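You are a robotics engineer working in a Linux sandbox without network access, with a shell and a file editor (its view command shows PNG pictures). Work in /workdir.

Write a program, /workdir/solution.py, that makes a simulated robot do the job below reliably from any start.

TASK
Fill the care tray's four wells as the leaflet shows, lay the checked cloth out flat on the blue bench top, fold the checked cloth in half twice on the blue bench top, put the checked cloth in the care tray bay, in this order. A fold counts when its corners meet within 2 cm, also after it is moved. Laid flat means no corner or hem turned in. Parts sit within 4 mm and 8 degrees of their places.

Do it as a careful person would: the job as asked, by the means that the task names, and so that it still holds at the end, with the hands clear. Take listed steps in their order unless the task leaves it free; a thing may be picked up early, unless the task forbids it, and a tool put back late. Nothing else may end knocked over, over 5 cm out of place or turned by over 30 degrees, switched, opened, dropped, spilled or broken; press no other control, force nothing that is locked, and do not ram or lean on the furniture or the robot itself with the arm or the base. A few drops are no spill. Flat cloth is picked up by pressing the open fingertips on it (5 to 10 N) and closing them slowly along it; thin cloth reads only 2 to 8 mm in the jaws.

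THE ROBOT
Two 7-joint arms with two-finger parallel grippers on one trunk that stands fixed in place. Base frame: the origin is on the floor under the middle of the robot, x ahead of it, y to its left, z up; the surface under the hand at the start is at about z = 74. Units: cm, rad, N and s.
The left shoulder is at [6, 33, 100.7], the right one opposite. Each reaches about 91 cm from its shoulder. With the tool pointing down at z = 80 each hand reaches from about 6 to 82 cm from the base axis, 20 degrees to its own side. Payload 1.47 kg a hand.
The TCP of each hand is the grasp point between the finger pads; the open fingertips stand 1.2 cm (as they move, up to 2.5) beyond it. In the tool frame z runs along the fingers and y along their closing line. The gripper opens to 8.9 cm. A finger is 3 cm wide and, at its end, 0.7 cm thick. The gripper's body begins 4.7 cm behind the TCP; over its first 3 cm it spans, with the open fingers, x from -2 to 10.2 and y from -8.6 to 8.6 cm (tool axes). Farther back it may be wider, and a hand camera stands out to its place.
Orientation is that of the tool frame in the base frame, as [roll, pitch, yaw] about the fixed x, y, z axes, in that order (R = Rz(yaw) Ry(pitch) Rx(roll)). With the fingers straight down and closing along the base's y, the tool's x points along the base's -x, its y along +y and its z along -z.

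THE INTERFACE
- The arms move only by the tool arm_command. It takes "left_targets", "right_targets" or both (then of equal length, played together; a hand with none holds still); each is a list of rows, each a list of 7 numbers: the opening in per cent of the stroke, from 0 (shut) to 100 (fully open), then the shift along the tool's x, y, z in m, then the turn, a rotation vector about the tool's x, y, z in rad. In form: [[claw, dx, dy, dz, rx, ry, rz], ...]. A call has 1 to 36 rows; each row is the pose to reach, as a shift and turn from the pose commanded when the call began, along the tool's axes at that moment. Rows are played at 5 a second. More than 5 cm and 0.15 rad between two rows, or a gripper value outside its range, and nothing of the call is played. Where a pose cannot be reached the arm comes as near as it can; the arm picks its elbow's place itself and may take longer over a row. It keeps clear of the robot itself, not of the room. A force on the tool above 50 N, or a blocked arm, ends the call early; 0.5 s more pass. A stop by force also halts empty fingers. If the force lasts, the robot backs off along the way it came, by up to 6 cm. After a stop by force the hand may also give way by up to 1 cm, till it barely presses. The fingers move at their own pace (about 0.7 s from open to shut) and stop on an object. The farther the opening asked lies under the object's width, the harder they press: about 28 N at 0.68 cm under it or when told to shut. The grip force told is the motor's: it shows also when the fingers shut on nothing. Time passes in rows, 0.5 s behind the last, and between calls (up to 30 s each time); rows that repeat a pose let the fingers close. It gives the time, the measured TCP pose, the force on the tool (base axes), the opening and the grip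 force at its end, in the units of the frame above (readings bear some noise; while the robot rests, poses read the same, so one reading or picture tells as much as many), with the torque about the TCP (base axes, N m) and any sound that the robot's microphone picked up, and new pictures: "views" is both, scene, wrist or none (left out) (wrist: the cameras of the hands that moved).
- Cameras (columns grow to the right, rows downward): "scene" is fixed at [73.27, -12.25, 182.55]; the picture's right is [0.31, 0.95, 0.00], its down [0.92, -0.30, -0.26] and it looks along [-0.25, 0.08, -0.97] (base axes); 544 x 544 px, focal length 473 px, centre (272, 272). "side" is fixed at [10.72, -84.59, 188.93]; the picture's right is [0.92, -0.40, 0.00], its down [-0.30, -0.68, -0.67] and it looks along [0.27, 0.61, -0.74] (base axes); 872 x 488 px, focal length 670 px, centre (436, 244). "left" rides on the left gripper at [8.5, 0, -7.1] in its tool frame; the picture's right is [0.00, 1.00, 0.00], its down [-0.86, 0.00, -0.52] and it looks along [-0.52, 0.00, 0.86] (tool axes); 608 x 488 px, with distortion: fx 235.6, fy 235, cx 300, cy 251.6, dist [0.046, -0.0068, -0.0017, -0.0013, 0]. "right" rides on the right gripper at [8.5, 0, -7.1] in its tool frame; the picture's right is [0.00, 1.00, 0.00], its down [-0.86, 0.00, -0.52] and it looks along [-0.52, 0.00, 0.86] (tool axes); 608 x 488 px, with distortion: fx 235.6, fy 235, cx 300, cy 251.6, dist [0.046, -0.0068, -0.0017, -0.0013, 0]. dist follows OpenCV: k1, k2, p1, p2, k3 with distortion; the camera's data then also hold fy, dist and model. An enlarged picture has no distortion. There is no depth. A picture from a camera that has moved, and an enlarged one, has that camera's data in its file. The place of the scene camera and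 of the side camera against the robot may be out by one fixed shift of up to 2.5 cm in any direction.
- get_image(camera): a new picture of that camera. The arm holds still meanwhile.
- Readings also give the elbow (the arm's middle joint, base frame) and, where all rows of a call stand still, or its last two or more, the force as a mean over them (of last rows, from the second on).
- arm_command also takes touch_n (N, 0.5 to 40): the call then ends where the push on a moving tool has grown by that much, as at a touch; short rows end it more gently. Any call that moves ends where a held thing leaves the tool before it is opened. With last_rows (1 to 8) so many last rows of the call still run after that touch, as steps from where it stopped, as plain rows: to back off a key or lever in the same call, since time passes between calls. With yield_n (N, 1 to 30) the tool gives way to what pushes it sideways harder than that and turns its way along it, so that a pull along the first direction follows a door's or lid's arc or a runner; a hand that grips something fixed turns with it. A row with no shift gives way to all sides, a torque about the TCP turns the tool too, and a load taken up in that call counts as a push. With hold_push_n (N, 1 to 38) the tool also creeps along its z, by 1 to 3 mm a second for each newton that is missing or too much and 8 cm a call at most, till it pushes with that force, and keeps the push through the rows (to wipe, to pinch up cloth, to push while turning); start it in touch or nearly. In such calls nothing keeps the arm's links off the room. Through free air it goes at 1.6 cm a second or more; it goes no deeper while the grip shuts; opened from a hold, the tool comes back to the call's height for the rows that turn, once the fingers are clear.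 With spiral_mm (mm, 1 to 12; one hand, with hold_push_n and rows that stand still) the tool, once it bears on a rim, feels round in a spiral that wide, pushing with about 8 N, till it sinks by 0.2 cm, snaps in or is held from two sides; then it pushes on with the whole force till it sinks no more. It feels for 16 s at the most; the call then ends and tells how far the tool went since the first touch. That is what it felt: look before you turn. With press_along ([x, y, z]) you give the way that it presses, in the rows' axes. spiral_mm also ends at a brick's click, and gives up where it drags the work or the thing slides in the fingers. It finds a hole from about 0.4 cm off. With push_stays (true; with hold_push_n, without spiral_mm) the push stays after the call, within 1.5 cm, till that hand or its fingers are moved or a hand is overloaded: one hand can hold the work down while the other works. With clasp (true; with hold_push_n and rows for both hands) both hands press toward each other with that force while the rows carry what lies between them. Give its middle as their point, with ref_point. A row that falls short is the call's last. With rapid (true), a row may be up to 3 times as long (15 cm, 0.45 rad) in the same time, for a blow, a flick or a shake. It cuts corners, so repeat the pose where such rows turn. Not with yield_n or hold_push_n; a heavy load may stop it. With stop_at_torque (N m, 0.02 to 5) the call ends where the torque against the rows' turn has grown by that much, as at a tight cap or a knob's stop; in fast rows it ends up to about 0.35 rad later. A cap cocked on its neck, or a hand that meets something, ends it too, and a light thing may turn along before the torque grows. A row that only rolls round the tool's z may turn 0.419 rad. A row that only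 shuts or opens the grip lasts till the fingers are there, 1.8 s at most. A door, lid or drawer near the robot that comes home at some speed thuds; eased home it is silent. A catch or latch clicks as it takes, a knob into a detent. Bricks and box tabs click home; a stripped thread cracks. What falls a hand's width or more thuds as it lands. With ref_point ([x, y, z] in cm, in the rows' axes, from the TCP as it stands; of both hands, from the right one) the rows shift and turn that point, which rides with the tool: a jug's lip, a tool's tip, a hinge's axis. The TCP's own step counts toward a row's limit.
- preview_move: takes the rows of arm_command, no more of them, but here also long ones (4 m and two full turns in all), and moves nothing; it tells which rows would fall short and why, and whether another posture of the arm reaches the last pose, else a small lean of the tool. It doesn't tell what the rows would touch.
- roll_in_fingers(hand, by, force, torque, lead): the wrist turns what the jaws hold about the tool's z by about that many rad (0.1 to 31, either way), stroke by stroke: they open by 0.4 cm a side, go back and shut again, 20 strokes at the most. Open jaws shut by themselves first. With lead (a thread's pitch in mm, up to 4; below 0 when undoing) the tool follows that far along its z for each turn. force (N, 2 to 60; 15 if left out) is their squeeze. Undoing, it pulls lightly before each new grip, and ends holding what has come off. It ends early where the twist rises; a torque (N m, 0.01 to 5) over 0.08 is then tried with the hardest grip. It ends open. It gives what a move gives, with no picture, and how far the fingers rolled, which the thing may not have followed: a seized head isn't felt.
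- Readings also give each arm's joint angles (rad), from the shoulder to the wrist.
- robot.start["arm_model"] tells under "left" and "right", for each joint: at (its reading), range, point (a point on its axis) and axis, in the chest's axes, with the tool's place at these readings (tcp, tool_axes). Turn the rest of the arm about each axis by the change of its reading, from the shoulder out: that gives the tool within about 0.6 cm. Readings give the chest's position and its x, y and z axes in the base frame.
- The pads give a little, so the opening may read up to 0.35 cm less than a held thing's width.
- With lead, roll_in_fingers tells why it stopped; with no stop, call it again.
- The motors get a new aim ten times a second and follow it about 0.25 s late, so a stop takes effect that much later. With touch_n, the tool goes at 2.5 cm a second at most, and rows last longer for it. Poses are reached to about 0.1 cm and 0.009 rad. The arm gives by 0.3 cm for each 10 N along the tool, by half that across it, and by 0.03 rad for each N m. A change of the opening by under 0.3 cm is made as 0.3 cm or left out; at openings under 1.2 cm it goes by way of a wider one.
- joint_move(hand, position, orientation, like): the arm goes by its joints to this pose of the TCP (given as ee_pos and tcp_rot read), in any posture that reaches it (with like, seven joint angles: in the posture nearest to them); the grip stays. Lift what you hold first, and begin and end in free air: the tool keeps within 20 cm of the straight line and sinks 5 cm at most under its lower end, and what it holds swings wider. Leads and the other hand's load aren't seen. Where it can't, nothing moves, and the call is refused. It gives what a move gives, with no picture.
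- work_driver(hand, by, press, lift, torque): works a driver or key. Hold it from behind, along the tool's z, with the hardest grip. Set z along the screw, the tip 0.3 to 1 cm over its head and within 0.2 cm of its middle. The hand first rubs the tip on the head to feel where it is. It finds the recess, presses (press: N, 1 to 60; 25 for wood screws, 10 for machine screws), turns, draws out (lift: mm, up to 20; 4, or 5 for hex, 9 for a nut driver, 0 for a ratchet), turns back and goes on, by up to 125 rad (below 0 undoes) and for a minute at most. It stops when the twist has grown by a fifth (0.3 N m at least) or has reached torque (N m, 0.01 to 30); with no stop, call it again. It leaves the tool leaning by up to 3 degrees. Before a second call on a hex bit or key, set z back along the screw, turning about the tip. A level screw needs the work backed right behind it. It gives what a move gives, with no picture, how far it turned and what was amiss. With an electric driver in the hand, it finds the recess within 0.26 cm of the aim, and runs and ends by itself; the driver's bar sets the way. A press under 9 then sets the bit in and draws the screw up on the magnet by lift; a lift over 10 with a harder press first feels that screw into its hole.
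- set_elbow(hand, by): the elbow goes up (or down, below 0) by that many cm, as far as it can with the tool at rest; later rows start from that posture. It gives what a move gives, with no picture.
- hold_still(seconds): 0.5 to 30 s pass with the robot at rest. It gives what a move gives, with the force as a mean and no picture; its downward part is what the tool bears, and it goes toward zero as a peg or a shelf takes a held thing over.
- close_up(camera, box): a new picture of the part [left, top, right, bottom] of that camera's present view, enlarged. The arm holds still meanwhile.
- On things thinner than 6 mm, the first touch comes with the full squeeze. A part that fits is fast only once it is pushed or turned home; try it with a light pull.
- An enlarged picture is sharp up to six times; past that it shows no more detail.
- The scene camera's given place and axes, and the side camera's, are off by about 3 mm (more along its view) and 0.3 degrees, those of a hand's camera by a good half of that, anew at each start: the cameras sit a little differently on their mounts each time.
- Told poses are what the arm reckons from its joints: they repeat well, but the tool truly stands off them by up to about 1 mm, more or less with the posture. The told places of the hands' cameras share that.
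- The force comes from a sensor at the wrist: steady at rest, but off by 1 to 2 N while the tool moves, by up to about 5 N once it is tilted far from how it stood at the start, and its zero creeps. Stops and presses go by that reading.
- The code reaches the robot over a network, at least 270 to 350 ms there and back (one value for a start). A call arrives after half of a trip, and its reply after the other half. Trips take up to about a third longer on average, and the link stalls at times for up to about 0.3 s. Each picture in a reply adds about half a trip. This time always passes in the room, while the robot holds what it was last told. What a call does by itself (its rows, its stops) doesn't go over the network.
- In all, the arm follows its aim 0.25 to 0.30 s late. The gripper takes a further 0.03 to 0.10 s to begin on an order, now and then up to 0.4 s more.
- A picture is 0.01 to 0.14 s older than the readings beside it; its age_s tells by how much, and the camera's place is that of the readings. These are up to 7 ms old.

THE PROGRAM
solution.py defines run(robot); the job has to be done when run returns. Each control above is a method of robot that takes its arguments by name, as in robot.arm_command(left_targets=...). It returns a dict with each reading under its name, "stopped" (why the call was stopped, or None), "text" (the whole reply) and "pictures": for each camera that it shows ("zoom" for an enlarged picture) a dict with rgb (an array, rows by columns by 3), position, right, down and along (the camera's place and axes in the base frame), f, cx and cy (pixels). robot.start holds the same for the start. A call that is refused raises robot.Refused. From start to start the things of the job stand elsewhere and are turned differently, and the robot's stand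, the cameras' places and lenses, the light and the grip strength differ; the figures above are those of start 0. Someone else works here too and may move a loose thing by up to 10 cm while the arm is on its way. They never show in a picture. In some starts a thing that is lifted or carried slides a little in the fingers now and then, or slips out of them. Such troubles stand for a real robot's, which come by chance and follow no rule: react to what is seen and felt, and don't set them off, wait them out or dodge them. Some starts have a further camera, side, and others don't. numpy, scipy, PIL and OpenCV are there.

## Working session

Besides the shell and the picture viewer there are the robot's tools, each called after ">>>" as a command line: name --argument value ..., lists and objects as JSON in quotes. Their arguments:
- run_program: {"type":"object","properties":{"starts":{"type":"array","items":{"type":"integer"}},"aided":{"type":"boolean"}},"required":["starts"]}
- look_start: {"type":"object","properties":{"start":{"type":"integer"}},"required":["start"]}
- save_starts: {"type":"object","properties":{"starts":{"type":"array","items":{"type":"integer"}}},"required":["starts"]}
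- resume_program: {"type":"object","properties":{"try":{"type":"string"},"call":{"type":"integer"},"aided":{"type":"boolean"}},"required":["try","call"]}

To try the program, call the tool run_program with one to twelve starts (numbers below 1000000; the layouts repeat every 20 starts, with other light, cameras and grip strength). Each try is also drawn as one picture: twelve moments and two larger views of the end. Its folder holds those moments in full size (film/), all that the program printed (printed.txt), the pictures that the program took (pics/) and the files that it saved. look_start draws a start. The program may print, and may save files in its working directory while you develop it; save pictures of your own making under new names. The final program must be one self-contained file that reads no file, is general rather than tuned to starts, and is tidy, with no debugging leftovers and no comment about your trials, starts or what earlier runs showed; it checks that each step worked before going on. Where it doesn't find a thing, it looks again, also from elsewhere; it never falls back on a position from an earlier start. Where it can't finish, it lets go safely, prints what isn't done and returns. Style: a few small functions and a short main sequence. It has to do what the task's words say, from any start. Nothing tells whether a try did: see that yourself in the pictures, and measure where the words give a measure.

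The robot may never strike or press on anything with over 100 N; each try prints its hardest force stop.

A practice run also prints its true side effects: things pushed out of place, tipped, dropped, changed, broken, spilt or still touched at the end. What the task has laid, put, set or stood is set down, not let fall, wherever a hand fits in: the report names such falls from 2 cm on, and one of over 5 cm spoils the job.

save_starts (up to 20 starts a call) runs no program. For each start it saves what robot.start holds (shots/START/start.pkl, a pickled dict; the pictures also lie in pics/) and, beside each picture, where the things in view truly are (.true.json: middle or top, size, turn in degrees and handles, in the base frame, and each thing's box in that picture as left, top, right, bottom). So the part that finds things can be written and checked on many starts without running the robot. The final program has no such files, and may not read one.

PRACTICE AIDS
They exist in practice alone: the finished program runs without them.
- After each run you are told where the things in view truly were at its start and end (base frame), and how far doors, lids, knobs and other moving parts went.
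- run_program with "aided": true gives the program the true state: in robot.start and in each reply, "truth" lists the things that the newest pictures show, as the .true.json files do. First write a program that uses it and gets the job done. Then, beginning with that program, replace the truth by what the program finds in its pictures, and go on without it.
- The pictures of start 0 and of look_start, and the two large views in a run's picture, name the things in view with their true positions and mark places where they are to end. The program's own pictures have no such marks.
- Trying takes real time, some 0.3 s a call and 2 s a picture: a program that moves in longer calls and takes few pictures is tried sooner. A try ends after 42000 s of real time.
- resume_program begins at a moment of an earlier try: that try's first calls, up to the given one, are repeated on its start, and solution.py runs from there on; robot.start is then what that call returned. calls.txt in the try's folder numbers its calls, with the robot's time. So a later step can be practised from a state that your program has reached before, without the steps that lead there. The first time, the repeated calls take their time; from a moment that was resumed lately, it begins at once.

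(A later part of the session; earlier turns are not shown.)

```bash
cd /workdir; python3 -c "
import json,pickle,glob
for s in range(20):
    th={}
    for f in glob.glob(f'shots/{s}/pics/*.true.json'):
        for t in json.load(open(f))['things']: th[t['name']]=t
    d=pickle.load(open(f'shots/{s}/start.pkl','rb'))
    print('==',s,list(d['pictures']), d['left_ee_pos'],d['right_ee_pos'], d['pictures']['scene']['position'], d['pictures']['scene']['f'],d['pictures']['scene']['rgb'].shape, d['chest position'])
    for n,t in th.items():
        print('   ',n,{k:v for k,v in t.items() if k not in('name','box','tilt')})
"

```

```text
== 0 ['scene', 'right', 'left', 'side'] [43.32, 16.34, 105.52] [43.33, -16.37, 104.35] [ 73.27 -12.25 182.55] 473.1 (544, 544, 3) [-0.0, -0.0, 100.69]
    flax oil bottle {'centre': [57.7, -36.8, 78.9], 'size': [3.6, 3.6, 9.9], 'yaw': -12.0, 'foot_top_z': [74.0, 83.9]}
    wax tin {'centre': [56.4, -3.4, 75.7], 'size': [5.0, 5.0, 3.4], 'yaw': 177.0, 'foot_top_z': [74.0, 77.4]}
    scouring salt jar {'centre': [47.9, -3.6, 77.5], 'size': [3.9, 3.9, 7.0], 'yaw': -53.0, 'foot_top_z': [74.0, 81.0]}
    pot brush {'centre': [53.1, -12.7, 77.5], 'size': [4.4, 4.4, 7.1], 'yaw': 180.0, 'foot_top_z': [74.0, 81.1]}
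    checked cloth {'centre': [46.1, 40.6, 75.6], 'corners': [[59.0, 38.7, 75.5], [39.5, 49.8, 75.1], [33.6, 39.7, 74.9], [52.3, 32.2, 77.3]], 'top_z': 80.7, 'own_corners': [[41.1, 45.5, 74.1], [33.6, 39.7, 74.9], [54.0, 40.8, 74.1], [52.5, 50.4, 74.1]], 'lies_open': 0.29}
    blue bench top {'top': [53.0, 5.0, 74.0], 'size': [124.0, 69.0], 'yaw': -90.0}
    care tray bay {'top': [33.5, -28.0, 74.6], 'size': [21.5, 21.5], 'yaw': -90.0}
    care tray {'centre': [36.6, -28.0, 75.4], 'size': [23.1, 29.2, 2.8], 'yaw': -90.0, 'foot_top_z': [74.0, 76.8]}
    leaflet {'centre': [75.8, -27.3, 87.3], 'size': [42.0, 19.3, 26.5], 'yaw': -89.0, 'foot_top_z': [74.0, 100.5]}
== 1 ['scene', 'right', 'left', 'side'] [37.66, 10.78, 108.62] [45.01, -23.12, 99.38] [ 46.42  23.95 186.67] 512.8 (544, 544, 3) [0.0, 0.01, 100.69]
    flax oil bottle {'centre': [58.6, -4.9, 78.9], 'size': [3.6, 3.6, 9.9], 'yaw': -87.0, 'foot_top_z': [74.0, 83.9]}
    wax tin {'centre': [47.1, -9.7, 75.7], 'size': [5.0, 5.0, 3.4], 'yaw': -107.0, 'foot_top_z': [74.0, 77.4]}
    scouring salt jar {'centre': [55.4, -44.1, 77.5], 'size': [3.9, 3.9, 7.0], 'yaw': 109.0, 'foot_top_z': [74.0, 81.0]}
    pot brush {'centre': [59.6, -28.4, 77.5], 'size': [4.4, 4.4, 7.1], 'yaw': 105.0, 'foot_top_z': [74.0, 81.1]}
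    checked cloth {'centre': [46.2, 34.8, 75.7], 'corners': [[58.8, 29.8, 74.6], [55.0, 43.1, 74.1], [36.0, 37.8, 74.5], [41.7, 27.1, 75.7]], 'top_z': 81.7, 'own_corners': [[42.7, 39.3, 74.1], [34.9, 35.6, 74.7], [52.8, 34.6, 74.7], [55.0, 43.1, 74.1]], 'lies_open': 0.28}
    blue bench top {'top': [53.0, 5.0, 74.0], 'size': [124.0, 69.0], 'yaw': -90.0}
    care tray bay {'top': [33.5, -28.0, 74.6], 'size': [21.5, 21.5], 'yaw': -90.0}
    care tray {'centre': [36.6, -28.0, 75.4], 'size': [23.1, 29.2, 2.8], 'yaw': -90.0, 'foot_top_z': [74.0, 76.8]}
    leaflet {'centre': [75.9, -28.8, 87.3], 'size': [42.0, 19.3, 26.5], 'yaw': -90.0, 'foot_top_z': [74.0, 100.5]}
== 2 ['scene', 'right', 'left', 'side'] [39.38, 24.3, 107.44] [43.54, -15.81, 104.2] [ 51.    38.62 186.02] 467.9 (544, 544, 3) [-0.01, -0.01, 100.68]
    flax oil bottle {'centre': [59.7, -39.8, 78.9], 'size': [3.6, 3.6, 9.9], 'yaw': 18.0, 'foot_top_z': [74.0, 83.9]}
    wax tin {'centre': [56.9, 8.3, 75.7], 'size': [5.0, 5.0, 3.4], 'yaw': 19.0, 'foot_top_z': [74.0, 77.4]}
    scouring salt jar {'centre': [65.5, -24.8, 77.5], 'size': [3.9, 3.9, 7.0], 'yaw': 177.0, 'foot_top_z': [74.0, 81.0]}
    pot brush {'centre': [59.8, -3.4, 77.5], 'size': [4.4, 4.4, 7.1], 'yaw': -91.0, 'foot_top_z': [74.0, 81.1]}
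    checked cloth {'centre': [58.6, 44.3, 75.7], 'corners': [[71.5, 39.0, 74.6], [64.5, 54.7, 74.1], [48.6, 49.5, 74.1], [50.9, 41.0, 74.1]], 'top_z': 80.6, 'own_corners': [[53.2, 51.0, 74.1], [46.3, 44.6, 75.2], [68.2, 44.4, 74.1], [64.5, 54.7, 74.1]], 'lies_open': 0.28}
    blue bench top {'top': [63.0, 10.0, 74.0], 'size': [124.0, 69.0], 'yaw': -90.0}
    care tray bay {'top': [43.5, -23.0, 74.6], 'size': [21.5, 21.5], 'yaw': -90.0}
    care tray {'centre': [46.6, -23.0, 75.4], 'size': [23.1, 29.2, 2.8], 'yaw': -90.0, 'foot_top_z': [74.0, 76.8]}
== 3 ['scene', 'right', 'left', 'side'] [43.48, 15.61, 104.24] [39.97, -23.39, 109.12] [  8.13 -19.22 221.23] 579.0 (544, 544, 3) [0.0, 0.01, 100.71]
    flax oil bottle {'centre': [66.1, -22.9, 78.9], 'size': [3.6, 3.6, 9.9], 'yaw': -64.0, 'foot_top_z': [74.0, 83.9]}
    wax tin {'centre': [69.4, -8.2, 75.7], 'size': [5.0, 5.0, 3.4], 'yaw': 157.0, 'foot_top_z': [74.0, 77.4]}
    scouring salt jar {'centre': [65.4, -45.6, 77.5], 'size': [3.9, 3.9, 7.0], 'yaw': -87.0, 'foot_top_z': [74.0, 81.0]}
    pot brush {'centre': [64.6, -38.9, 77.5], 'size': [4.4, 4.4, 7.1], 'yaw': -122.0, 'foot_top_z': [74.0, 81.1]}
    checked cloth {'centre': [44.5, 33.4, 75.7], 'corners': [[55.0, 39.3, 74.1], [40.0, 42.1, 76.3], [36.8, 29.6, 75.3], [55.4, 27.5, 75.3]], 'top_z': 81.1, 'own_corners': [[41.4, 37.7, 74.1], [33.1, 35.7, 74.9], [51.4, 32.4, 74.1], [55.0, 39.3, 74.1]], 'lies_open': 0.27}
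    blue bench top {'top': [58.0, 0.0, 74.0], 'size': [124.0, 69.0], 'yaw': -90.0}
    care tray bay {'top': [38.5, -33.0, 74.6], 'size': [21.5, 21.5], 'yaw': -90.0}
    care tray {'centre': [41.6, -33.0, 75.4], 'size': [23.1, 29.2, 2.8], 'yaw': -90.0, 'foot_top_z': [74.0, 76.8]}
== 4 ['scene', 'right', 'left', 'side'] [49.03, 21.15, 99.83] [55.32, -27.86, 99.98] [ 16.33  33.69 215.11] 704.7 (544, 544, 3) [0.01, -0.01, 100.69]
    flax oil bottle {'centre': [72.5, -37.0, 78.9], 'size': [3.6, 3.6, 9.9], 'yaw': 89.0, 'foot_top_z': [74.0, 83.9]}
    wax tin {'centre': [75.0, -29.1, 75.7], 'size': [5.0, 5.0, 3.4], 'yaw': 40.0, 'foot_top_z': [74.0, 77.4]}
    scouring salt jar {'centre': [75.0, -15.7, 77.5], 'size': [3.9, 3.9, 7.0], 'yaw': -99.0, 'foot_top_z': [74.0, 81.0]}
    pot brush {'centre': [58.3, 4.4, 77.5], 'size': [4.4, 4.4, 7.1], 'yaw': -80.0, 'foot_top_z': [74.0, 81.1]}
    checked cloth {'centre': [55.7, 42.4, 75.8], 'corners': [[67.7, 47.9, 74.4], [49.3, 49.9, 75.7], [50.7, 35.5, 74.2], [66.1, 37.1, 75.0]], 'top_z': 81.6, 'own_corners': [[52.4, 47.2, 74.1], [45.4, 43.4, 75.5], [62.3, 42.5, 74.1], [67.7, 47.9, 74.4]], 'lies_open': 0.25}
    blue bench top {'top': [68.0, 10.0, 74.0], 'size': [124.0, 69.0], 'yaw': -90.0}
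    care tray bay {'top': [48.5, -23.0, 74.6], 'size': [21.5, 21.5], 'yaw': -90.0}
    care tray {'centre': [51.6, -23.0, 75.4], 'size': [23.1, 29.2, 2.8], 'yaw': -90.0, 'foot_top_z': [74.0, 76.8]}
    leaflet {'centre': [90.9, -20.0, 87.3], 'size': [42.0, 19.3, 26.5], 'yaw': -90.0, 'foot_top_z': [74.0, 100.5]}
== 5 ['scene', 'right', 'left', 'side'] [38.98, 3.44, 106.05] [42.55, -39.14, 108.4] [ 35.23 -18.9  187.68] 415.5 (544, 544, 3) [0.01, 0.0, 100.72]
    flax oil bottle {'centre': [76.1, -35.3, 78.9], 'size': [3.6, 3.6, 9.9], 'yaw': -162.0, 'foot_top_z': [74.0, 83.9]}
    wax tin {'centre': [69.3, -23.1, 75.7], 'size': [5.0, 5.0, 3.4], 'yaw': -96.0, 'foot_top_z': [74.0, 77.4]}
    scouring salt jar {'centre': [61.2, -20.7, 77.5], 'size': [3.9, 3.9, 7.0], 'yaw': -159.0, 'foot_top_z': [74.0, 81.0]}
    pot brush {'centre': [75.3, -47.6, 77.5], 'size': [4.4, 4.4, 7.1], 'yaw': -82.0, 'foot_top_z': [74.0, 81.1]}
    checked cloth {'centre': [62.7, 27.4, 75.7], 'corners': [[77.1, 24.2, 75.1], [69.3, 39.1, 74.1], [50.0, 25.6, 74.9], [60.4, 19.7, 74.6]], 'top_z': 81.6, 'own_corners': [[57.9, 33.8, 74.1], [50.0, 25.6, 74.9], [71.4, 27.7, 74.1], [69.3, 39.1, 74.1]], 'lies_open': 0.31}
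    blue bench top {'top': [68.0, -10.0, 74.0], 'size': [124.0, 69.0], 'yaw': -90.0}
    care tray bay {'top': [48.6, -43.0, 74.6], 'size': [21.5, 21.5], 'yaw': -90.0}
    care tray {'centre': [51.6, -43.0, 75.4], 'size': [23.1, 29.2, 2.8], 'yaw': -90.0, 'foot_top_z': [74.0, 76.8]}
== 6 ['scene', 'right', 'left', 'side'] [44.07, 13.9, 99.91] [32.63, -62.89, 101.83] [  9.79 -29.59 182.23] 431.1 (544, 544, 3) [-0.0, 0.01, 100.71]
    flax oil bottle {'centre': [63.5, -37.0, 78.9], 'size': [3.6, 3.6, 9.9], 'yaw': -154.0, 'foot_top_z': [74.0, 83.9]}
    wax tin {'centre': [52.9, -11.5, 75.7], 'size': [5.0, 5.0, 3.4], 'yaw': -103.0, 'foot_top_z': [74.0, 77.4]}
    scouring salt jar {'centre': [65.8, -28.6, 77.5], 'size': [3.9, 3.9, 7.0], 'yaw': -156.0, 'foot_top_z': [74.0, 81.0]}
    pot brush {'centre': [60.6, -2.4, 77.5], 'size': [4.4, 4.4, 7.1], 'yaw': -149.0, 'foot_top_z': [74.0, 81.1]}
    checked cloth {'centre': [50.9, 31.3, 75.4], 'corners': [[63.4, 35.9, 74.3], [51.1, 44.0, 74.1], [42.0, 23.6, 74.7], [56.1, 23.0, 75.6]], 'top_z': 80.0, 'own_corners': [[45.5, 31.2, 74.1], [42.0, 23.6, 74.7], [55.5, 34.8, 74.1], [51.1, 44.0, 74.1]], 'lies_open': 0.3}
    blue bench top {'top': [58.0, 0.0, 74.0], 'size': [124.0, 69.0], 'yaw': -90.0}
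    care tray bay {'top': [38.5, -33.0, 74.6], 'size': [21.5, 21.5], 'yaw': -90.0}
    care tray {'centre': [41.6, -33.0, 75.4], 'size': [23.1, 29.2, 2.8], 'yaw': -90.0, 'foot_top_z': [74.0, 76.8]}
== 7 ['scene', 'right', 'left', 'side'] [45.09, 10.43, 105.12] [41.65, -26.24, 103.21] [ 76.82  31.07 214.14] 637.0 (544, 544, 3) [0.01, -0.01, 100.7]
    flax oil bottle {'centre': [65.0, -30.2, 78.9], 'size': [3.6, 3.6, 9.9], 'yaw': -162.0, 'foot_top_z': [74.0, 83.9]}
    wax tin {'centre': [63.6, -40.9, 75.7], 'size': [5.0, 5.0, 3.4], 'yaw': 57.0, 'foot_top_z': [74.0, 77.4]}
    scouring salt jar {'centre': [52.6, -4.7, 77.5], 'size': [3.9, 3.9, 7.0], 'yaw': -157.0, 'foot_top_z': [74.0, 81.0]}
    pot brush {'centre': [49.8, -15.9, 77.5], 'size': [4.4, 4.4, 7.1], 'yaw': -45.0, 'foot_top_z': [74.0, 81.1]}
    checked cloth {'centre': [51.6, 28.5, 75.7], 'corners': [[64.5, 31.3, 75.3], [52.1, 39.7, 74.1], [41.1, 23.2, 75.3], [59.3, 22.2, 76.3]], 'top_z': 81.0, 'own_corners': [[46.4, 29.5, 74.1], [41.1, 23.2, 75.3], [57.6, 31.5, 74.1], [52.1, 39.7, 74.1]], 'lies_open': 0.27}
    blue bench top {'top': [58.0, 0.0, 74.0], 'size': [124.0, 69.0], 'yaw': -90.0}
    care tray bay {'top': [38.5, -33.0, 74.6], 'size': [21.5, 21.5], 'yaw': -90.0}
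    care tray {'centre': [41.6, -33.0, 75.4], 'size': [23.1, 29.2, 2.8], 'yaw': -90.0, 'foot_top_z': [74.0, 76.8]}
    leaflet {'centre': [79.2, -27.6, 87.3], 'size': [42.0, 19.3, 26.5], 'yaw': -88.0, 'foot_top_z': [74.0, 100.5]}
== 8 ['scene', 'right', 'left', 'side'] [44.29, 13.35, 103.88] [32.12, -63.38, 105.52] [ 34.17 -13.71 192.71] 466.0 (544, 544, 3) [-0.0, -0.0, 100.7]
    flax oil bottle {'centre': [76.1, -24.0, 78.9], 'size': [3.6, 3.6, 9.9], 'yaw': 114.0, 'foot_top_z': [74.0, 83.9]}
    wax tin {'centre': [75.5, -46.4, 75.7], 'size': [5.0, 5.0, 3.4], 'yaw': 88.0, 'foot_top_z': [74.0, 77.4]}
    scouring salt jar {'centre': [76.5, -32.6, 77.5], 'size': [3.9, 3.9, 7.0], 'yaw': 84.0, 'foot_top_z': [74.0, 81.0]}
    pot brush {'centre': [61.5, -3.1, 77.5], 'size': [4.4, 4.4, 7.1], 'yaw': 11.0, 'foot_top_z': [74.0, 81.1]}
    checked cloth {'centre': [58.5, 41.4, 75.8], 'corners': [[71.2, 45.0, 75.2], [60.3, 53.4, 74.1], [49.2, 45.0, 75.6], [54.2, 33.7, 75.2]], 'top_z': 81.4, 'own_corners': [[53.7, 42.2, 74.1], [49.6, 36.0, 75.1], [64.9, 45.5, 74.1], [60.3, 53.4, 74.1]], 'lies_open': 0.26}
    blue bench top {'top': [73.0, 0.0, 74.0], 'size': [124.0, 69.0], 'yaw': -90.0}
    care tray bay {'top': [53.5, -33.0, 74.6], 'size': [21.5, 21.5], 'yaw': -90.0}
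== 9 ['scene', 'right', 'left', 'side'] [42.27, 18.92, 106.07] [33.94, -61.72, 107.64] [ 28.19  19.18 188.83] 527.0 (544, 544, 3) [0.01, 0.01, 100.72]
    flax oil bottle {'centre': [70.5, -28.9, 78.9], 'size': [3.6, 3.6, 9.9], 'yaw': -106.0, 'foot_top_z': [74.0, 83.9]}
    wax tin {'centre': [72.2, -10.5, 75.7], 'size': [5.0, 5.0, 3.4], 'yaw': -6.0, 'foot_top_z': [74.0, 77.4]}
    scouring salt jar {'centre': [61.4, -11.1, 77.5], 'size': [3.9, 3.9, 7.0], 'yaw': -177.0, 'foot_top_z': [74.0, 81.0]}
    pot brush {'centre': [69.2, -43.8, 77.5], 'size': [4.4, 4.4, 7.1], 'yaw': 105.0, 'foot_top_z': [74.0, 81.1]}
    checked cloth {'centre': [55.7, 36.2, 75.7], 'corners': [[61.7, 28.4, 76.4], [62.5, 47.0, 74.3], [47.9, 41.4, 75.4], [44.8, 31.4, 75.0]], 'top_z': 79.6, 'own_corners': [[48.5, 40.3, 74.1], [44.8, 31.4, 75.0], [59.8, 41.4, 77.7], [57.6, 47.1, 74.1]], 'lies_open': 0.23}
    blue bench top {'top': [68.0, 5.0, 74.0], 'size': [124.0, 69.0], 'yaw': -90.0}
    care tray bay {'top': [48.5, -28.0, 74.6], 'size': [21.5, 21.5], 'yaw': -90.0}
== 10 ['scene', 'right', 'left', 'side'] [44.64, 12.04, 104.89] [40.71, -22.01, 104.04] [ 31.37 -31.28 181.74] 439.7 (544, 544, 3) [-0.01, -0.01, 100.69]
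    flax oil bottle {'centre': [71.7, -32.0, 78.9], 'size': [3.6, 3.6, 9.9], 'yaw': 9.0, 'foot_top_z': [74.0, 83.9]}
    wax tin {'centre': [76.9, -11.2, 75.7], 'size': [5.0, 5.0, 3.4], 'yaw': -89.0, 'foot_top_z': [74.0, 77.4]}
    scouring salt jar {'centre': [66.7, -9.6, 77.5], 'size': [3.9, 3.9, 7.0], 'yaw': 69.0, 'foot_top_z': [74.0, 81.0]}
    pot brush {'centre': [56.8, -16.6, 77.5], 'size': [4.4, 4.4, 7.1], 'yaw': 94.0, 'foot_top_z': [74.0, 81.1]}
    checked cloth {'centre': [61.8, 29.6, 75.7], 'corners': [[74.1, 30.7, 75.1], [55.5, 36.3, 77.2], [50.5, 26.9, 75.0], [67.1, 21.7, 76.7]], 'top_z': 80.1, 'own_corners': [[56.7, 32.2, 74.1], [50.5, 26.9, 75.0], [67.8, 32.3, 74.4], [66.9, 39.3, 74.1]], 'lies_open': 0.26}
    blue bench top {'top': [68.0, -5.0, 74.0], 'size': [124.0, 69.0], 'yaw': -90.0}
    care tray bay {'top': [48.5, -38.0, 74.6], 'size': [21.5, 21.5], 'yaw': -90.0}
    care tray {'centre': [51.6, -38.0, 75.4], 'size': [23.1, 29.2, 2.8], 'yaw': -90.0, 'foot_top_z': [74.0, 76.8]}
== 11 ['scene', 'right', 'left', 'side'] [38.73, 5.77, 107.59] [48.28, -26.15, 102.13] [ 46.63  25.67 183.5 ] 509.1 (544, 544, 3) [-0.01, -0.0, 100.71]
    flax oil bottle {'centre': [58.4, -43.7, 78.9], 'size': [3.6, 3.6, 9.9], 'yaw': -39.0, 'foot_top_z': [74.0, 83.9]}
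    wax tin {'centre': [50.7, -7.1, 75.7], 'size': [5.0, 5.0, 3.4], 'yaw': 80.0, 'foot_top_z': [74.0, 77.4]}
    scouring salt jar {'centre': [59.1, -36.5, 77.5], 'size': [3.9, 3.9, 7.0], 'yaw': -49.0, 'foot_top_z': [74.0, 81.0]}
    pot brush {'centre': [57.6, -21.6, 77.5], 'size': [4.4, 4.4, 7.1], 'yaw': 89.0, 'foot_top_z': [74.0, 81.1]}
    checked cloth {'centre': [41.1, 31.4, 75.7], 'corners': [[49.4, 25.3, 75.9], [49.1, 41.2, 74.4], [32.9, 37.2, 76.4], [31.2, 27.4, 76.0]], 'top_z': 81.2, 'own_corners': [[36.4, 34.2, 74.1], [30.5, 27.9, 74.7], [46.6, 33.7, 75.7], [49.1, 41.2, 74.4]], 'lies_open': 0.26}
    blue bench top {'top': [53.0, 0.0, 74.0], 'size': [124.0, 69.0], 'yaw': -90.0}
    care tray bay {'top': [33.5, -33.0, 74.6], 'size': [21.5, 21.5], 'yaw': -90.0}
    care tray {'centre': [36.6, -33.0, 75.4], 'size': [23.1, 29.2, 2.8], 'yaw': -90.0, 'foot_top_z': [74.0, 76.8]}
    leaflet {'centre': [75.5, -29.0, 87.3], 'size': [42.0, 19.3, 26.5], 'yaw': -90.0, 'foot_top_z': [74.0, 100.5]}
== 12 ['scene', 'right', 'left', 'side'] [46.17, 31.51, 101.14] [43.49, -15.9, 103.19] [ 79.72  10.16 183.95] 449.3 (544, 544, 3) [-0.0, 0.01, 100.71]
    flax oil bottle {'centre': [68.7, -9.5, 78.9], 'size': [3.6, 3.6, 9.9], 'yaw': 19.0, 'foot_top_z': [74.0, 83.9]}
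    wax tin {'centre': [58.5, 9.5, 75.7], 'size': [5.0, 5.0, 3.4], 'yaw': 89.0, 'foot_top_z': [74.0, 77.4]}
    scouring salt jar {'centre': [51.5, 5.1, 77.5], 'size': [3.9, 3.9, 7.0], 'yaw': -132.0, 'foot_top_z': [74.0, 81.0]}
    pot brush {'centre': [69.7, -21.5, 77.5], 'size': [4.4, 4.4, 7.1], 'yaw': 146.0, 'foot_top_z': [74.0, 81.1]}
    checked cloth {'centre': [61.8, 43.9, 75.7], 'corners': [[74.5, 40.5, 74.6], [68.5, 54.7, 74.1], [54.5, 51.8, 75.5], [49.5, 40.3, 76.1]], 'top_z': 80.3, 'own_corners': [[56.5, 47.3, 74.1], [48.9, 40.7, 74.7], [69.8, 44.6, 74.1], [68.5, 54.7, 74.1]], 'lies_open': 0.31}
    blue bench top {'top': [63.0, 10.0, 74.0], 'size': [124.0, 69.0], 'yaw': -90.0}
    care tray bay {'top': [43.5, -23.0, 74.6], 'size': [21.5, 21.5], 'yaw': -90.0}
    care tray {'centre': [46.6, -23.0, 75.4], 'size': [23.1, 29.2, 2.8], 'yaw': -90.0, 'foot_top_z': [74.0, 76.8]}
== 13 ['scene', 'right', 'left', 'side'] [40.51, 22.35, 108.56] [44.85, -11.28, 103.73] [ 50.    36.01 182.76] 451.4 (544, 544, 3) [0.01, -0.01, 100.71]
    flax oil bottle {'centre': [73.5, -32.8, 78.9], 'size': [3.6, 3.6, 9.9], 'yaw': -6.0, 'foot_top_z': [74.0, 83.9]}
    wax tin {'centre': [67.4, -1.1, 75.7], 'size': [5.0, 5.0, 3.4], 'yaw': -171.0, 'foot_top_z': [74.0, 77.4]}
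    scouring salt jar {'centre': [57.5, 4.4, 77.5], 'size': [3.9, 3.9, 7.0], 'yaw': -148.0, 'foot_top_z': [74.0, 81.0]}
    pot brush {'centre': [74.3, -18.9, 77.5], 'size': [4.4, 4.4, 7.1], 'yaw': -163.0, 'foot_top_z': [74.0, 81.1]}
    checked cloth {'centre': [59.9, 40.5, 75.8], 'corners': [[72.2, 34.9, 74.4], [68.6, 49.2, 74.8], [52.7, 48.8, 75.3], [47.3, 38.9, 74.8]], 'top_z': 79.9, 'own_corners': [[54.8, 44.2, 74.1], [47.3, 38.9, 74.8], [66.5, 37.4, 74.1], [67.5, 50.1, 74.2]], 'lies_open': 0.29}
    blue bench top {'top': [68.0, 10.0, 74.0], 'size': [124.0, 69.0], 'yaw': -90.0}
    care tray bay {'top': [48.5, -23.0, 74.6], 'size': [21.5, 21.5], 'yaw': -90.0}
    care tray {'centre': [51.6, -23.0, 75.4], 'size': [23.1, 29.2, 2.8], 'yaw': -90.0, 'foot_top_z': [74.0, 76.8]}
== 14 ['scene', 'right', 'left', 'side'] [52.72, 8.56, 102.85] [28.06, -66.4, 108.92] [ 11.27 -38.97 220.8 ] 626.5 (544, 544, 3) [-0.01, -0.0, 100.7]
    flax oil bottle {'centre': [65.8, -35.6, 78.9], 'size': [3.6, 3.6, 9.9], 'yaw': -26.0, 'foot_top_z': [74.0, 83.9]}
    wax tin {'centre': [60.5, -18.3, 75.7], 'size': [5.0, 5.0, 3.4], 'yaw': -52.0, 'foot_top_z': [74.0, 77.4]}
    scouring salt jar {'centre': [64.8, -49.4, 77.5], 'size': [3.9, 3.9, 7.0], 'yaw': 51.0, 'foot_top_z': [74.0, 81.0]}
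    pot brush {'centre': [66.2, -27.4, 77.5], 'size': [4.4, 4.4, 7.1], 'yaw': -119.0, 'foot_top_z': [74.0, 81.1]}
    checked cloth {'centre': [49.0, 21.6, 75.9], 'corners': [[60.7, 19.0, 75.2], [57.4, 30.6, 74.2], [41.5, 27.3, 76.4], [43.4, 15.1, 74.9]], 'top_z': 81.0, 'own_corners': [[45.1, 26.1, 74.1], [38.6, 19.4, 75.3], [56.1, 23.6, 74.1], [57.4, 30.6, 74.2]], 'lies_open': 0.24}
    blue bench top {'top': [58.0, -5.0, 74.0], 'size': [124.0, 69.0], 'yaw': -90.0}
    care tray bay {'top': [38.5, -38.0, 74.6], 'size': [21.5, 21.5], 'yaw': -90.0}
== 15 ['scene', 'right', 'left', 'side'] [45.97, 18.39, 107.05] [41.85, -19.77, 106.43] [  2.69  26.72 213.6 ] 691.6 (544, 544, 3) [-0.02, 0.0, 100.69]
    flax oil bottle {'centre': [71.7, -16.9, 78.9], 'size': [3.6, 3.6, 9.9], 'yaw': -38.0, 'foot_top_z': [74.0, 83.9]}
    wax tin {'centre': [71.6, 1.9, 75.7], 'size': [5.0, 5.0, 3.4], 'yaw': -160.0, 'foot_top_z': [74.0, 77.4]}
    scouring salt jar {'centre': [73.5, -24.1, 77.5], 'size': [3.9, 3.9, 7.0], 'yaw': -94.0, 'foot_top_z': [74.0, 81.0]}
    pot brush {'centre': [73.0, -32.9, 77.5], 'size': [4.4, 4.4, 7.1], 'yaw': -25.0, 'foot_top_z': [74.0, 81.1]}
    checked cloth {'centre': [54.7, 46.0, 75.8], 'corners': [[66.8, 49.7, 74.7], [57.3, 58.5, 74.3], [44.7, 44.6, 74.1], [53.2, 37.5, 74.8]], 'top_z': 80.7, 'own_corners': [[47.7, 47.4, 74.1], [45.6, 38.4, 74.8], [60.8, 50.8, 74.1], [57.3, 58.5, 74.3]], 'lies_open': 0.27}
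    blue bench top {'top': [68.0, 10.0, 74.0], 'size': [124.0, 69.0], 'yaw': -90.0}
    care tray bay {'top': [48.5, -23.0, 74.6], 'size': [21.5, 21.5], 'yaw': -90.0}
    care tray {'centre': [51.6, -23.0, 75.4], 'size': [23.1, 29.2, 2.8], 'yaw': -90.0, 'foot_top_z': [74.0, 76.8]}
== 16 ['scene', 'right', 'left', 'side'] [46.1, 3.73, 99.89] [28.25, -66.26, 104.29] [ 16.41   4.47 222.83] 656.8 (544, 544, 3) [0.01, -0.01, 100.7]
    flax oil bottle {'centre': [62.7, -53.4, 78.9], 'size': [3.6, 3.6, 9.9], 'yaw': -92.0, 'foot_top_z': [74.0, 83.9]}
    wax tin {'centre': [70.2, -21.3, 75.7], 'size': [5.0, 5.0, 3.4], 'yaw': -35.0, 'foot_top_z': [74.0, 77.4]}
    scouring salt jar {'centre': [73.4, -40.7, 77.5], 'size': [3.9, 3.9, 7.0], 'yaw': 75.0, 'foot_top_z': [74.0, 81.0]}
    pot brush {'centre': [71.9, -33.2, 77.5], 'size': [4.4, 4.4, 7.1], 'yaw': 45.0, 'foot_top_z': [74.0, 81.1]}
    checked cloth {'centre': [55.4, 29.1, 75.6], 'corners': [[66.1, 23.3, 75.3], [64.4, 37.7, 74.3], [49.8, 37.3, 75.5], [43.6, 29.0, 75.2]], 'top_z': 80.5, 'own_corners': [[51.5, 32.3, 74.1], [43.6, 29.0, 75.2], [61.8, 28.1, 74.1], [64.4, 37.7, 74.3]], 'lies_open': 0.27}
    blue bench top {'top': [68.0, -5.0, 74.0], 'size': [124.0, 69.0], 'yaw': -90.0}
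    care tray bay {'top': [48.5, -38.0, 74.6], 'size': [21.5, 21.5], 'yaw': -90.0}
== 17 ['scene', 'right', 'left', 'side'] [44.96, 10.97, 103.93] [38.11, -26.13, 107.94] [ 29.77  22.93 182.2 ] 434.6 (544, 544, 3) [0.01, -0.0, 100.69]
    flax oil bottle {'centre': [67.9, -46.8, 78.9], 'size': [3.6, 3.6, 9.9], 'yaw': -32.0, 'foot_top_z': [74.0, 83.9]}
    wax tin {'centre': [68.1, -21.4, 75.7], 'size': [5.0, 5.0, 3.4], 'yaw': -21.0, 'foot_top_z': [74.0, 77.4]}
    scouring salt jar {'centre': [67.8, -31.3, 77.5], 'size': [3.9, 3.9, 7.0], 'yaw': -122.0, 'foot_top_z': [74.0, 81.0]}
    pot brush {'centre': [67.3, -1.7, 77.5], 'size': [4.4, 4.4, 7.1], 'yaw': -2.0, 'foot_top_z': [74.0, 81.1]}
    checked cloth {'centre': [48.3, 26.1, 75.8], 'corners': [[57.2, 31.8, 74.1], [43.3, 34.0, 75.0], [37.9, 27.8, 75.6], [53.9, 17.3, 76.8]], 'top_z': 80.6, 'own_corners': [[45.8, 30.2, 74.1], [37.9, 27.8, 75.6], [54.4, 24.2, 74.1], [57.2, 31.8, 74.1]], 'lies_open': 0.24}
    blue bench top {'top': [63.0, 0.0, 74.0], 'size': [124.0, 69.0], 'yaw': -90.0}
    care tray bay {'top': [43.5, -33.0, 74.6], 'size': [21.5, 21.5], 'yaw': -90.0}
    care tray {'centre': [46.6, -33.0, 75.4], 'size': [23.1, 29.2, 2.8], 'yaw': -90.0, 'foot_top_z': [74.0, 76.8]}
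== 18 ['scene', 'right', 'left', 'side'] [38.78, 5.16, 109.06] [41.55, -33.59, 102.8] [ 11.64 -23.84 188.31] 425.4 (544, 544, 3) [0.0, -0.01, 100.71]
    flax oil bottle {'centre': [55.9, -57.5, 78.9], 'size': [3.6, 3.6, 9.9], 'yaw': 161.0, 'foot_top_z': [74.0, 83.9]}
    wax tin {'centre': [53.2, -23.2, 75.7], 'size': [5.0, 5.0, 3.4], 'yaw': 21.0, 'foot_top_z': [74.0, 77.4]}
    scouring salt jar {'centre': [59.1, -49.4, 77.5], 'size': [3.9, 3.9, 7.0], 'yaw': -178.0, 'foot_top_z': [74.0, 81.0]}
    pot brush {'centre': [61.5, -9.0, 77.5], 'size': [4.4, 4.4, 7.1], 'yaw': -175.0, 'foot_top_z': [74.0, 81.1]}
    checked cloth {'centre': [41.7, 27.5, 75.8], 'corners': [[52.6, 33.6, 74.1], [35.4, 35.4, 75.1], [34.2, 24.4, 76.4], [53.8, 22.7, 75.0]], 'top_z': 82.0, 'own_corners': [[38.5, 32.4, 74.1], [30.9, 29.7, 75.2], [48.1, 27.5, 74.9], [52.6, 33.6, 74.1]], 'lies_open': 0.25}
    blue bench top {'top': [53.0, -10.0, 74.0], 'size': [124.0, 69.0], 'yaw': -90.0}
    care tray bay {'top': [33.5, -43.0, 74.6], 'size': [21.5, 21.5], 'yaw': -90.0}
    care tray {'centre': [36.6, -43.0, 75.4], 'size': [23.1, 29.2, 2.8], 'yaw': -90.0, 'foot_top_z': [74.0, 76.8]}
    leaflet {'centre': [75.7, -46.7, 87.3], 'size': [42.0, 19.3, 26.5], 'yaw': -90.0, 'foot_top_z': [74.0, 100.5]}
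== 19 ['scene', 'right', 'left', 'side'] [39.33, 24.39, 109.1] [42.99, -17.08, 101.44] [ 47.56  20.46 188.76] 526.0 (544, 544, 3) [-0.0, -0.01, 100.69]
    flax oil bottle {'centre': [61.1, -17.9, 78.9], 'size': [3.6, 3.6, 9.9], 'yaw': -168.0, 'foot_top_z': [74.0, 83.9]}
    wax tin {'centre': [51.5, 2.6, 75.7], 'size': [5.0, 5.0, 3.4], 'yaw': -166.0, 'foot_top_z': [74.0, 77.4]}
    scouring salt jar {'centre': [61.0, -25.8, 77.5], 'size': [3.9, 3.9, 7.0], 'yaw': 122.0, 'foot_top_z': [74.0, 81.0]}
    pot brush {'centre': [60.5, -9.3, 77.5], 'size': [4.4, 4.4, 7.1], 'yaw': 4.0, 'foot_top_z': [74.0, 81.1]}
    checked cloth {'centre': [50.3, 42.5, 75.8], 'corners': [[62.2, 40.5, 75.3], [44.8, 51.5, 74.1], [38.4, 42.2, 75.3], [55.7, 32.6, 75.3]], 'top_z': 80.8, 'own_corners': [[46.0, 46.9, 74.1], [38.4, 42.2, 75.3], [55.3, 41.5, 74.1], [60.0, 50.5, 74.6]], 'lies_open': 0.26}
    blue bench top {'top': [58.0, 10.0, 74.0], 'size': [124.0, 69.0], 'yaw': -90.0}
    care tray bay {'top': [38.5, -23.0, 74.6], 'size': [21.5, 21.5], 'yaw': -90.0}
    care tray {'centre': [41.6, -23.0, 75.4], 'size': [23.1, 29.2, 2.8], 'yaw': -90.0, 'foot_top_z': [74.0, 76.8]}
    leaflet {'centre': [81.3, -19.9, 87.3], 'size': [42.0, 19.3, 26.5], 'yaw': -90.0, 'foot_top_z': [74.0, 100.5]}
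```

```bash
cd /workdir; mkdir -p view; python3 -c "
import pickle,cv2,numpy as np
from PIL import Image
for g in range(4):
    ims=[]
    for s in range(g*6,min(20,g*6+6)):
        d=pickle.load(open(f'shots/{s}/start.pkl','rb'))
        im=cv2.resize(d['pictures']['scene']['rgb'],(544,544)).copy()
        cv2.putText(im,str(s),(5,25),0,1,(255,255,0),2)
        ims.append(im)
    while len(ims)<6: ims.append(ims[0]*0)
    Image.fromarray(np.vstack([np.hstack(ims[:3]),np.hstack(ims[3:])])).save(f'view/scenes{g}.png')
"

```

```text
(no output)
```

View /workdir/view/scenes0.png

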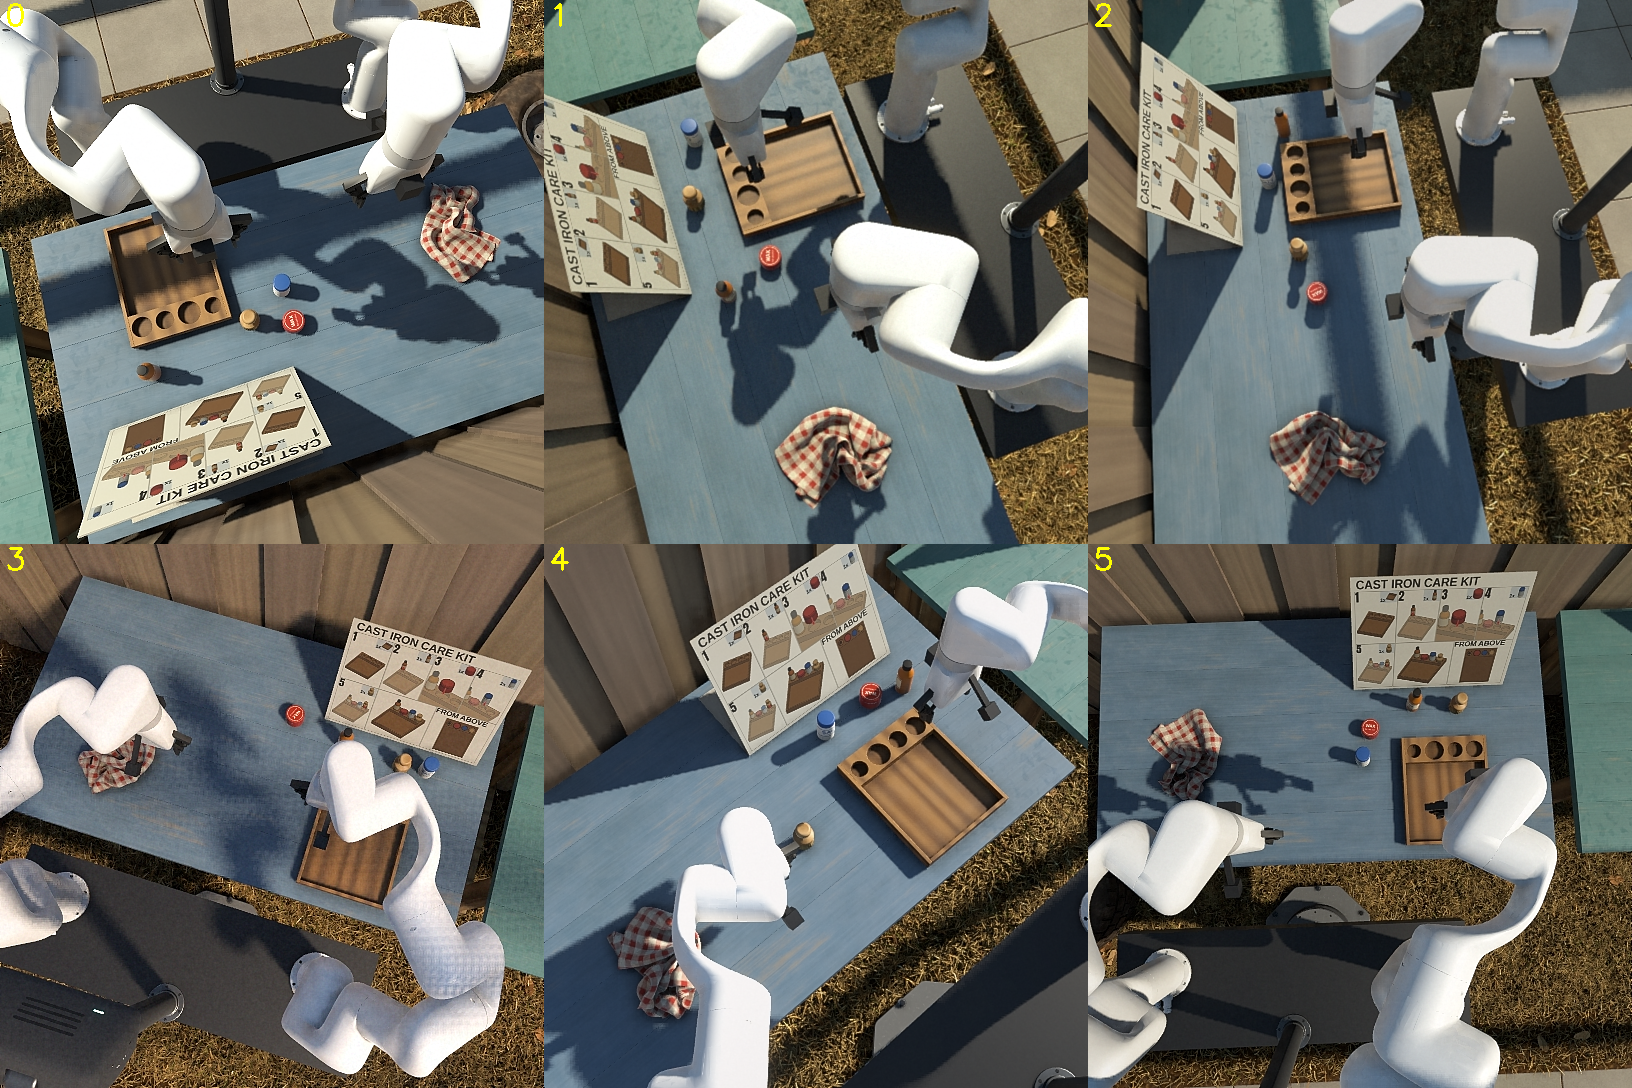

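View /workdir/view/scenes1.png

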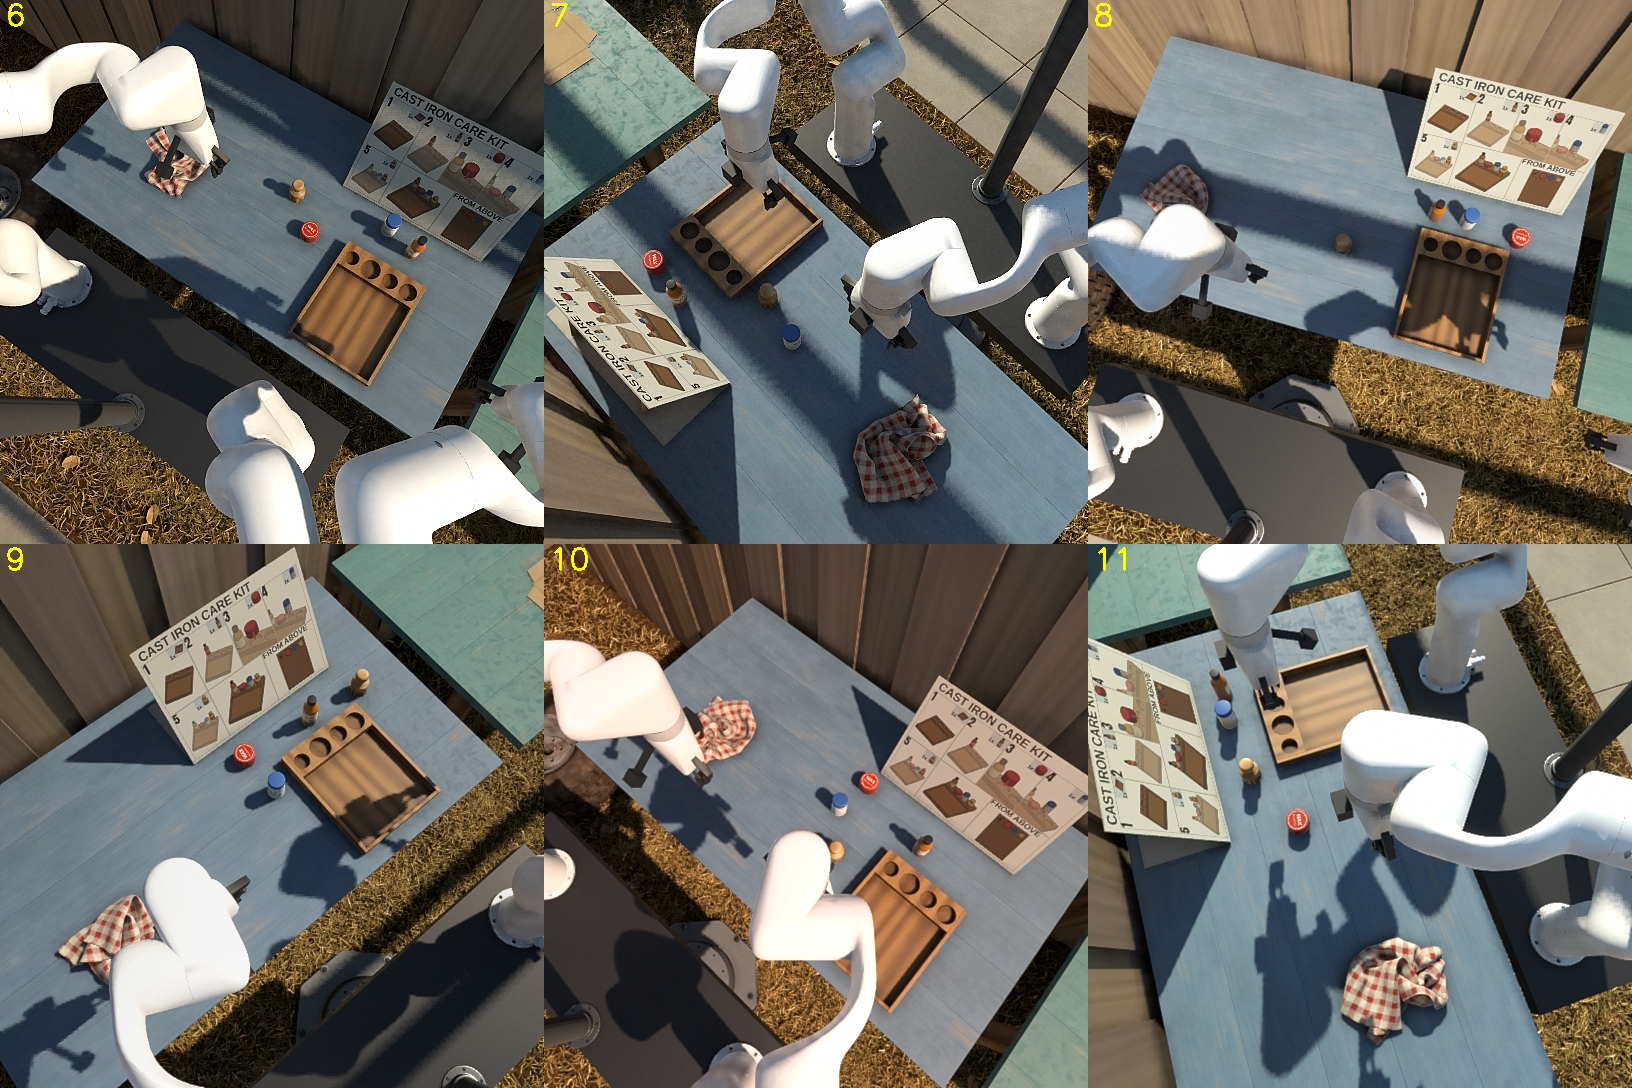

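View /workdir/view/scenes2.png

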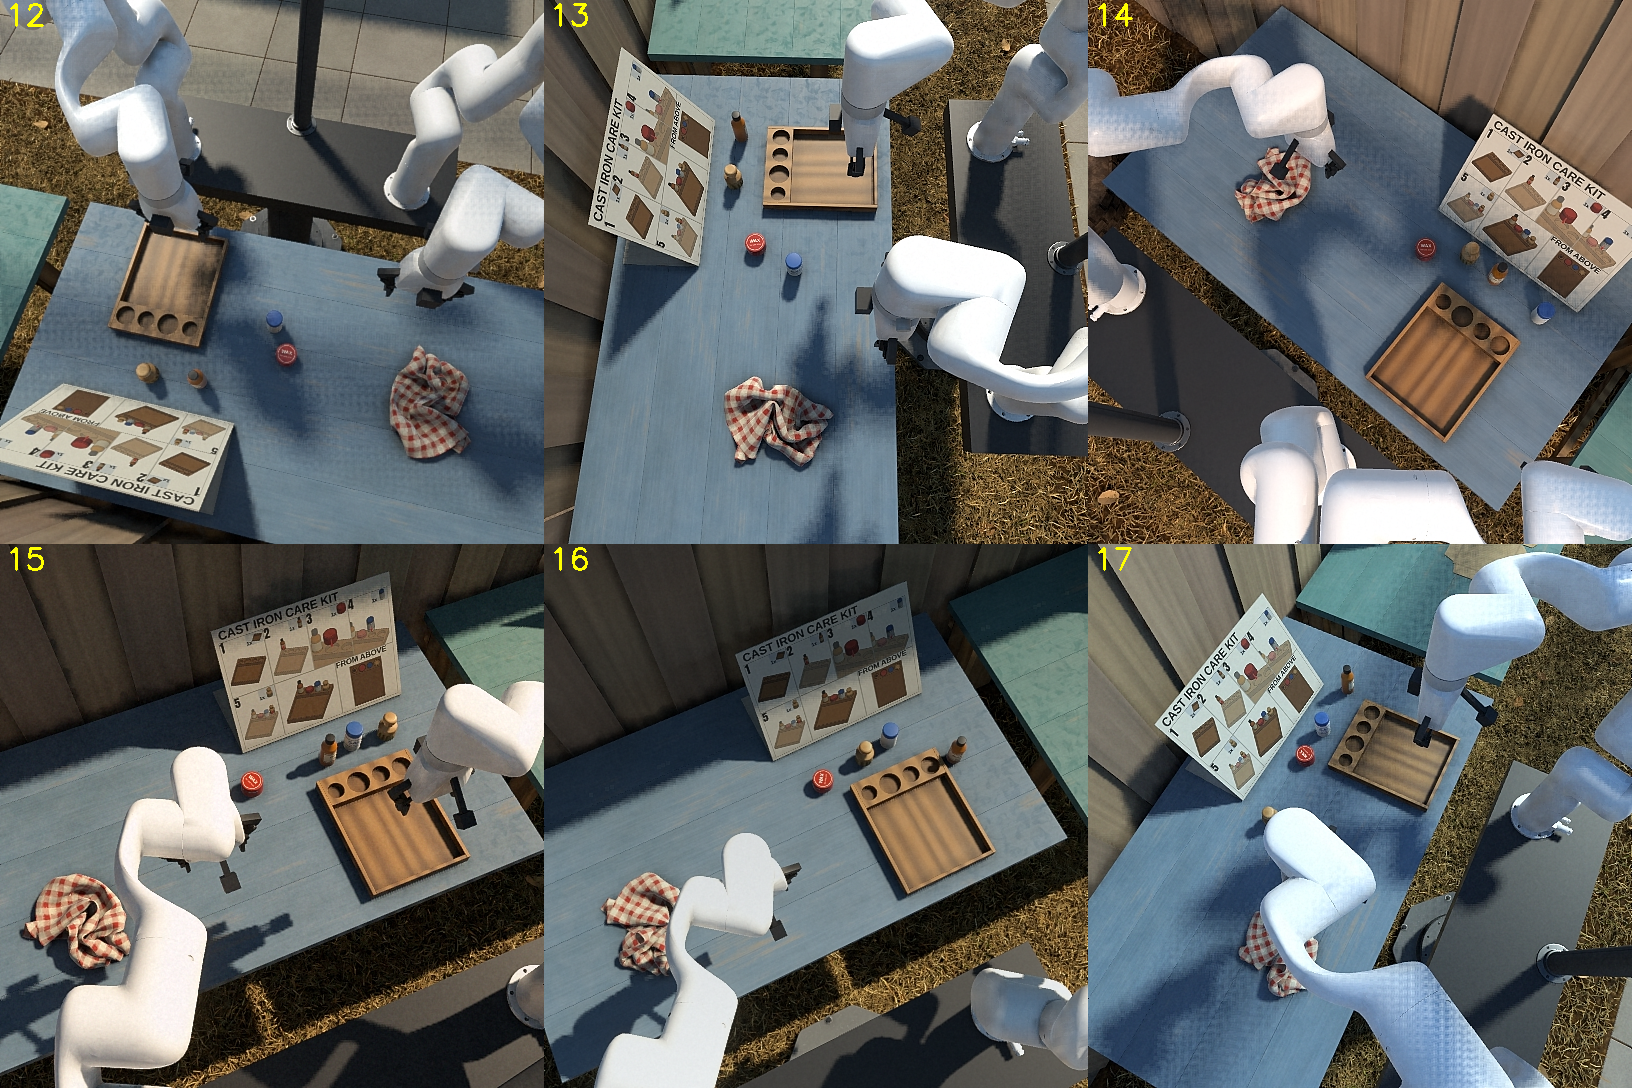

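```bash
cd /workdir; cat > solution.py <<'EOF'
import numpy as np
from PIL import Image
def run(robot):
    print([a for a in dir(robot) if not a.startswith('_')])
    s=robot.start
    for t in s.get('truth',[]): print(t)
    r=robot.close_up(camera='scene',box=[255,20,455,155])
    print(r['text']); print({k:(v.shape if k=='rgb' else v) for k,v in r['pictures']['zoom'].items()})
    print(r.keys())
    r=robot.close_up(camera='scene',box=[250,130,410,290])
    print({k:(v.shape if k=='rgb' else v) for k,v in r['pictures']['zoom'].items()})
    r=robot.close_up(camera='scene',box=[50,155,150,255])
    print({k:(v.shape if k=='rgb' else v) for k,v in r['pictures']['zoom'].items()})
    r=robot.close_up(camera='scene',box=[0,0,544,544])
    print({k:(v.shape if k=='rgb' else v) for k,v in r['pictures']['zoom'].items()})
    r=robot.close_up(camera='right',box=[200,100,400,300])
    print({k:(v.shape if k=='rgb' else v) for k,v in r['pictures']['zoom'].items()})
    r=robot.preview_move(right_targets=[[100,-0.3,0,0.2,0,0,0],[100,-0.6,0,0.2,0,0,0]])
    print(r)
    r=robot.arm_command(right_targets=[[100,0,0,0.03,0,0,0]])
    print(r)
EOF
```

```text
(no output)
```

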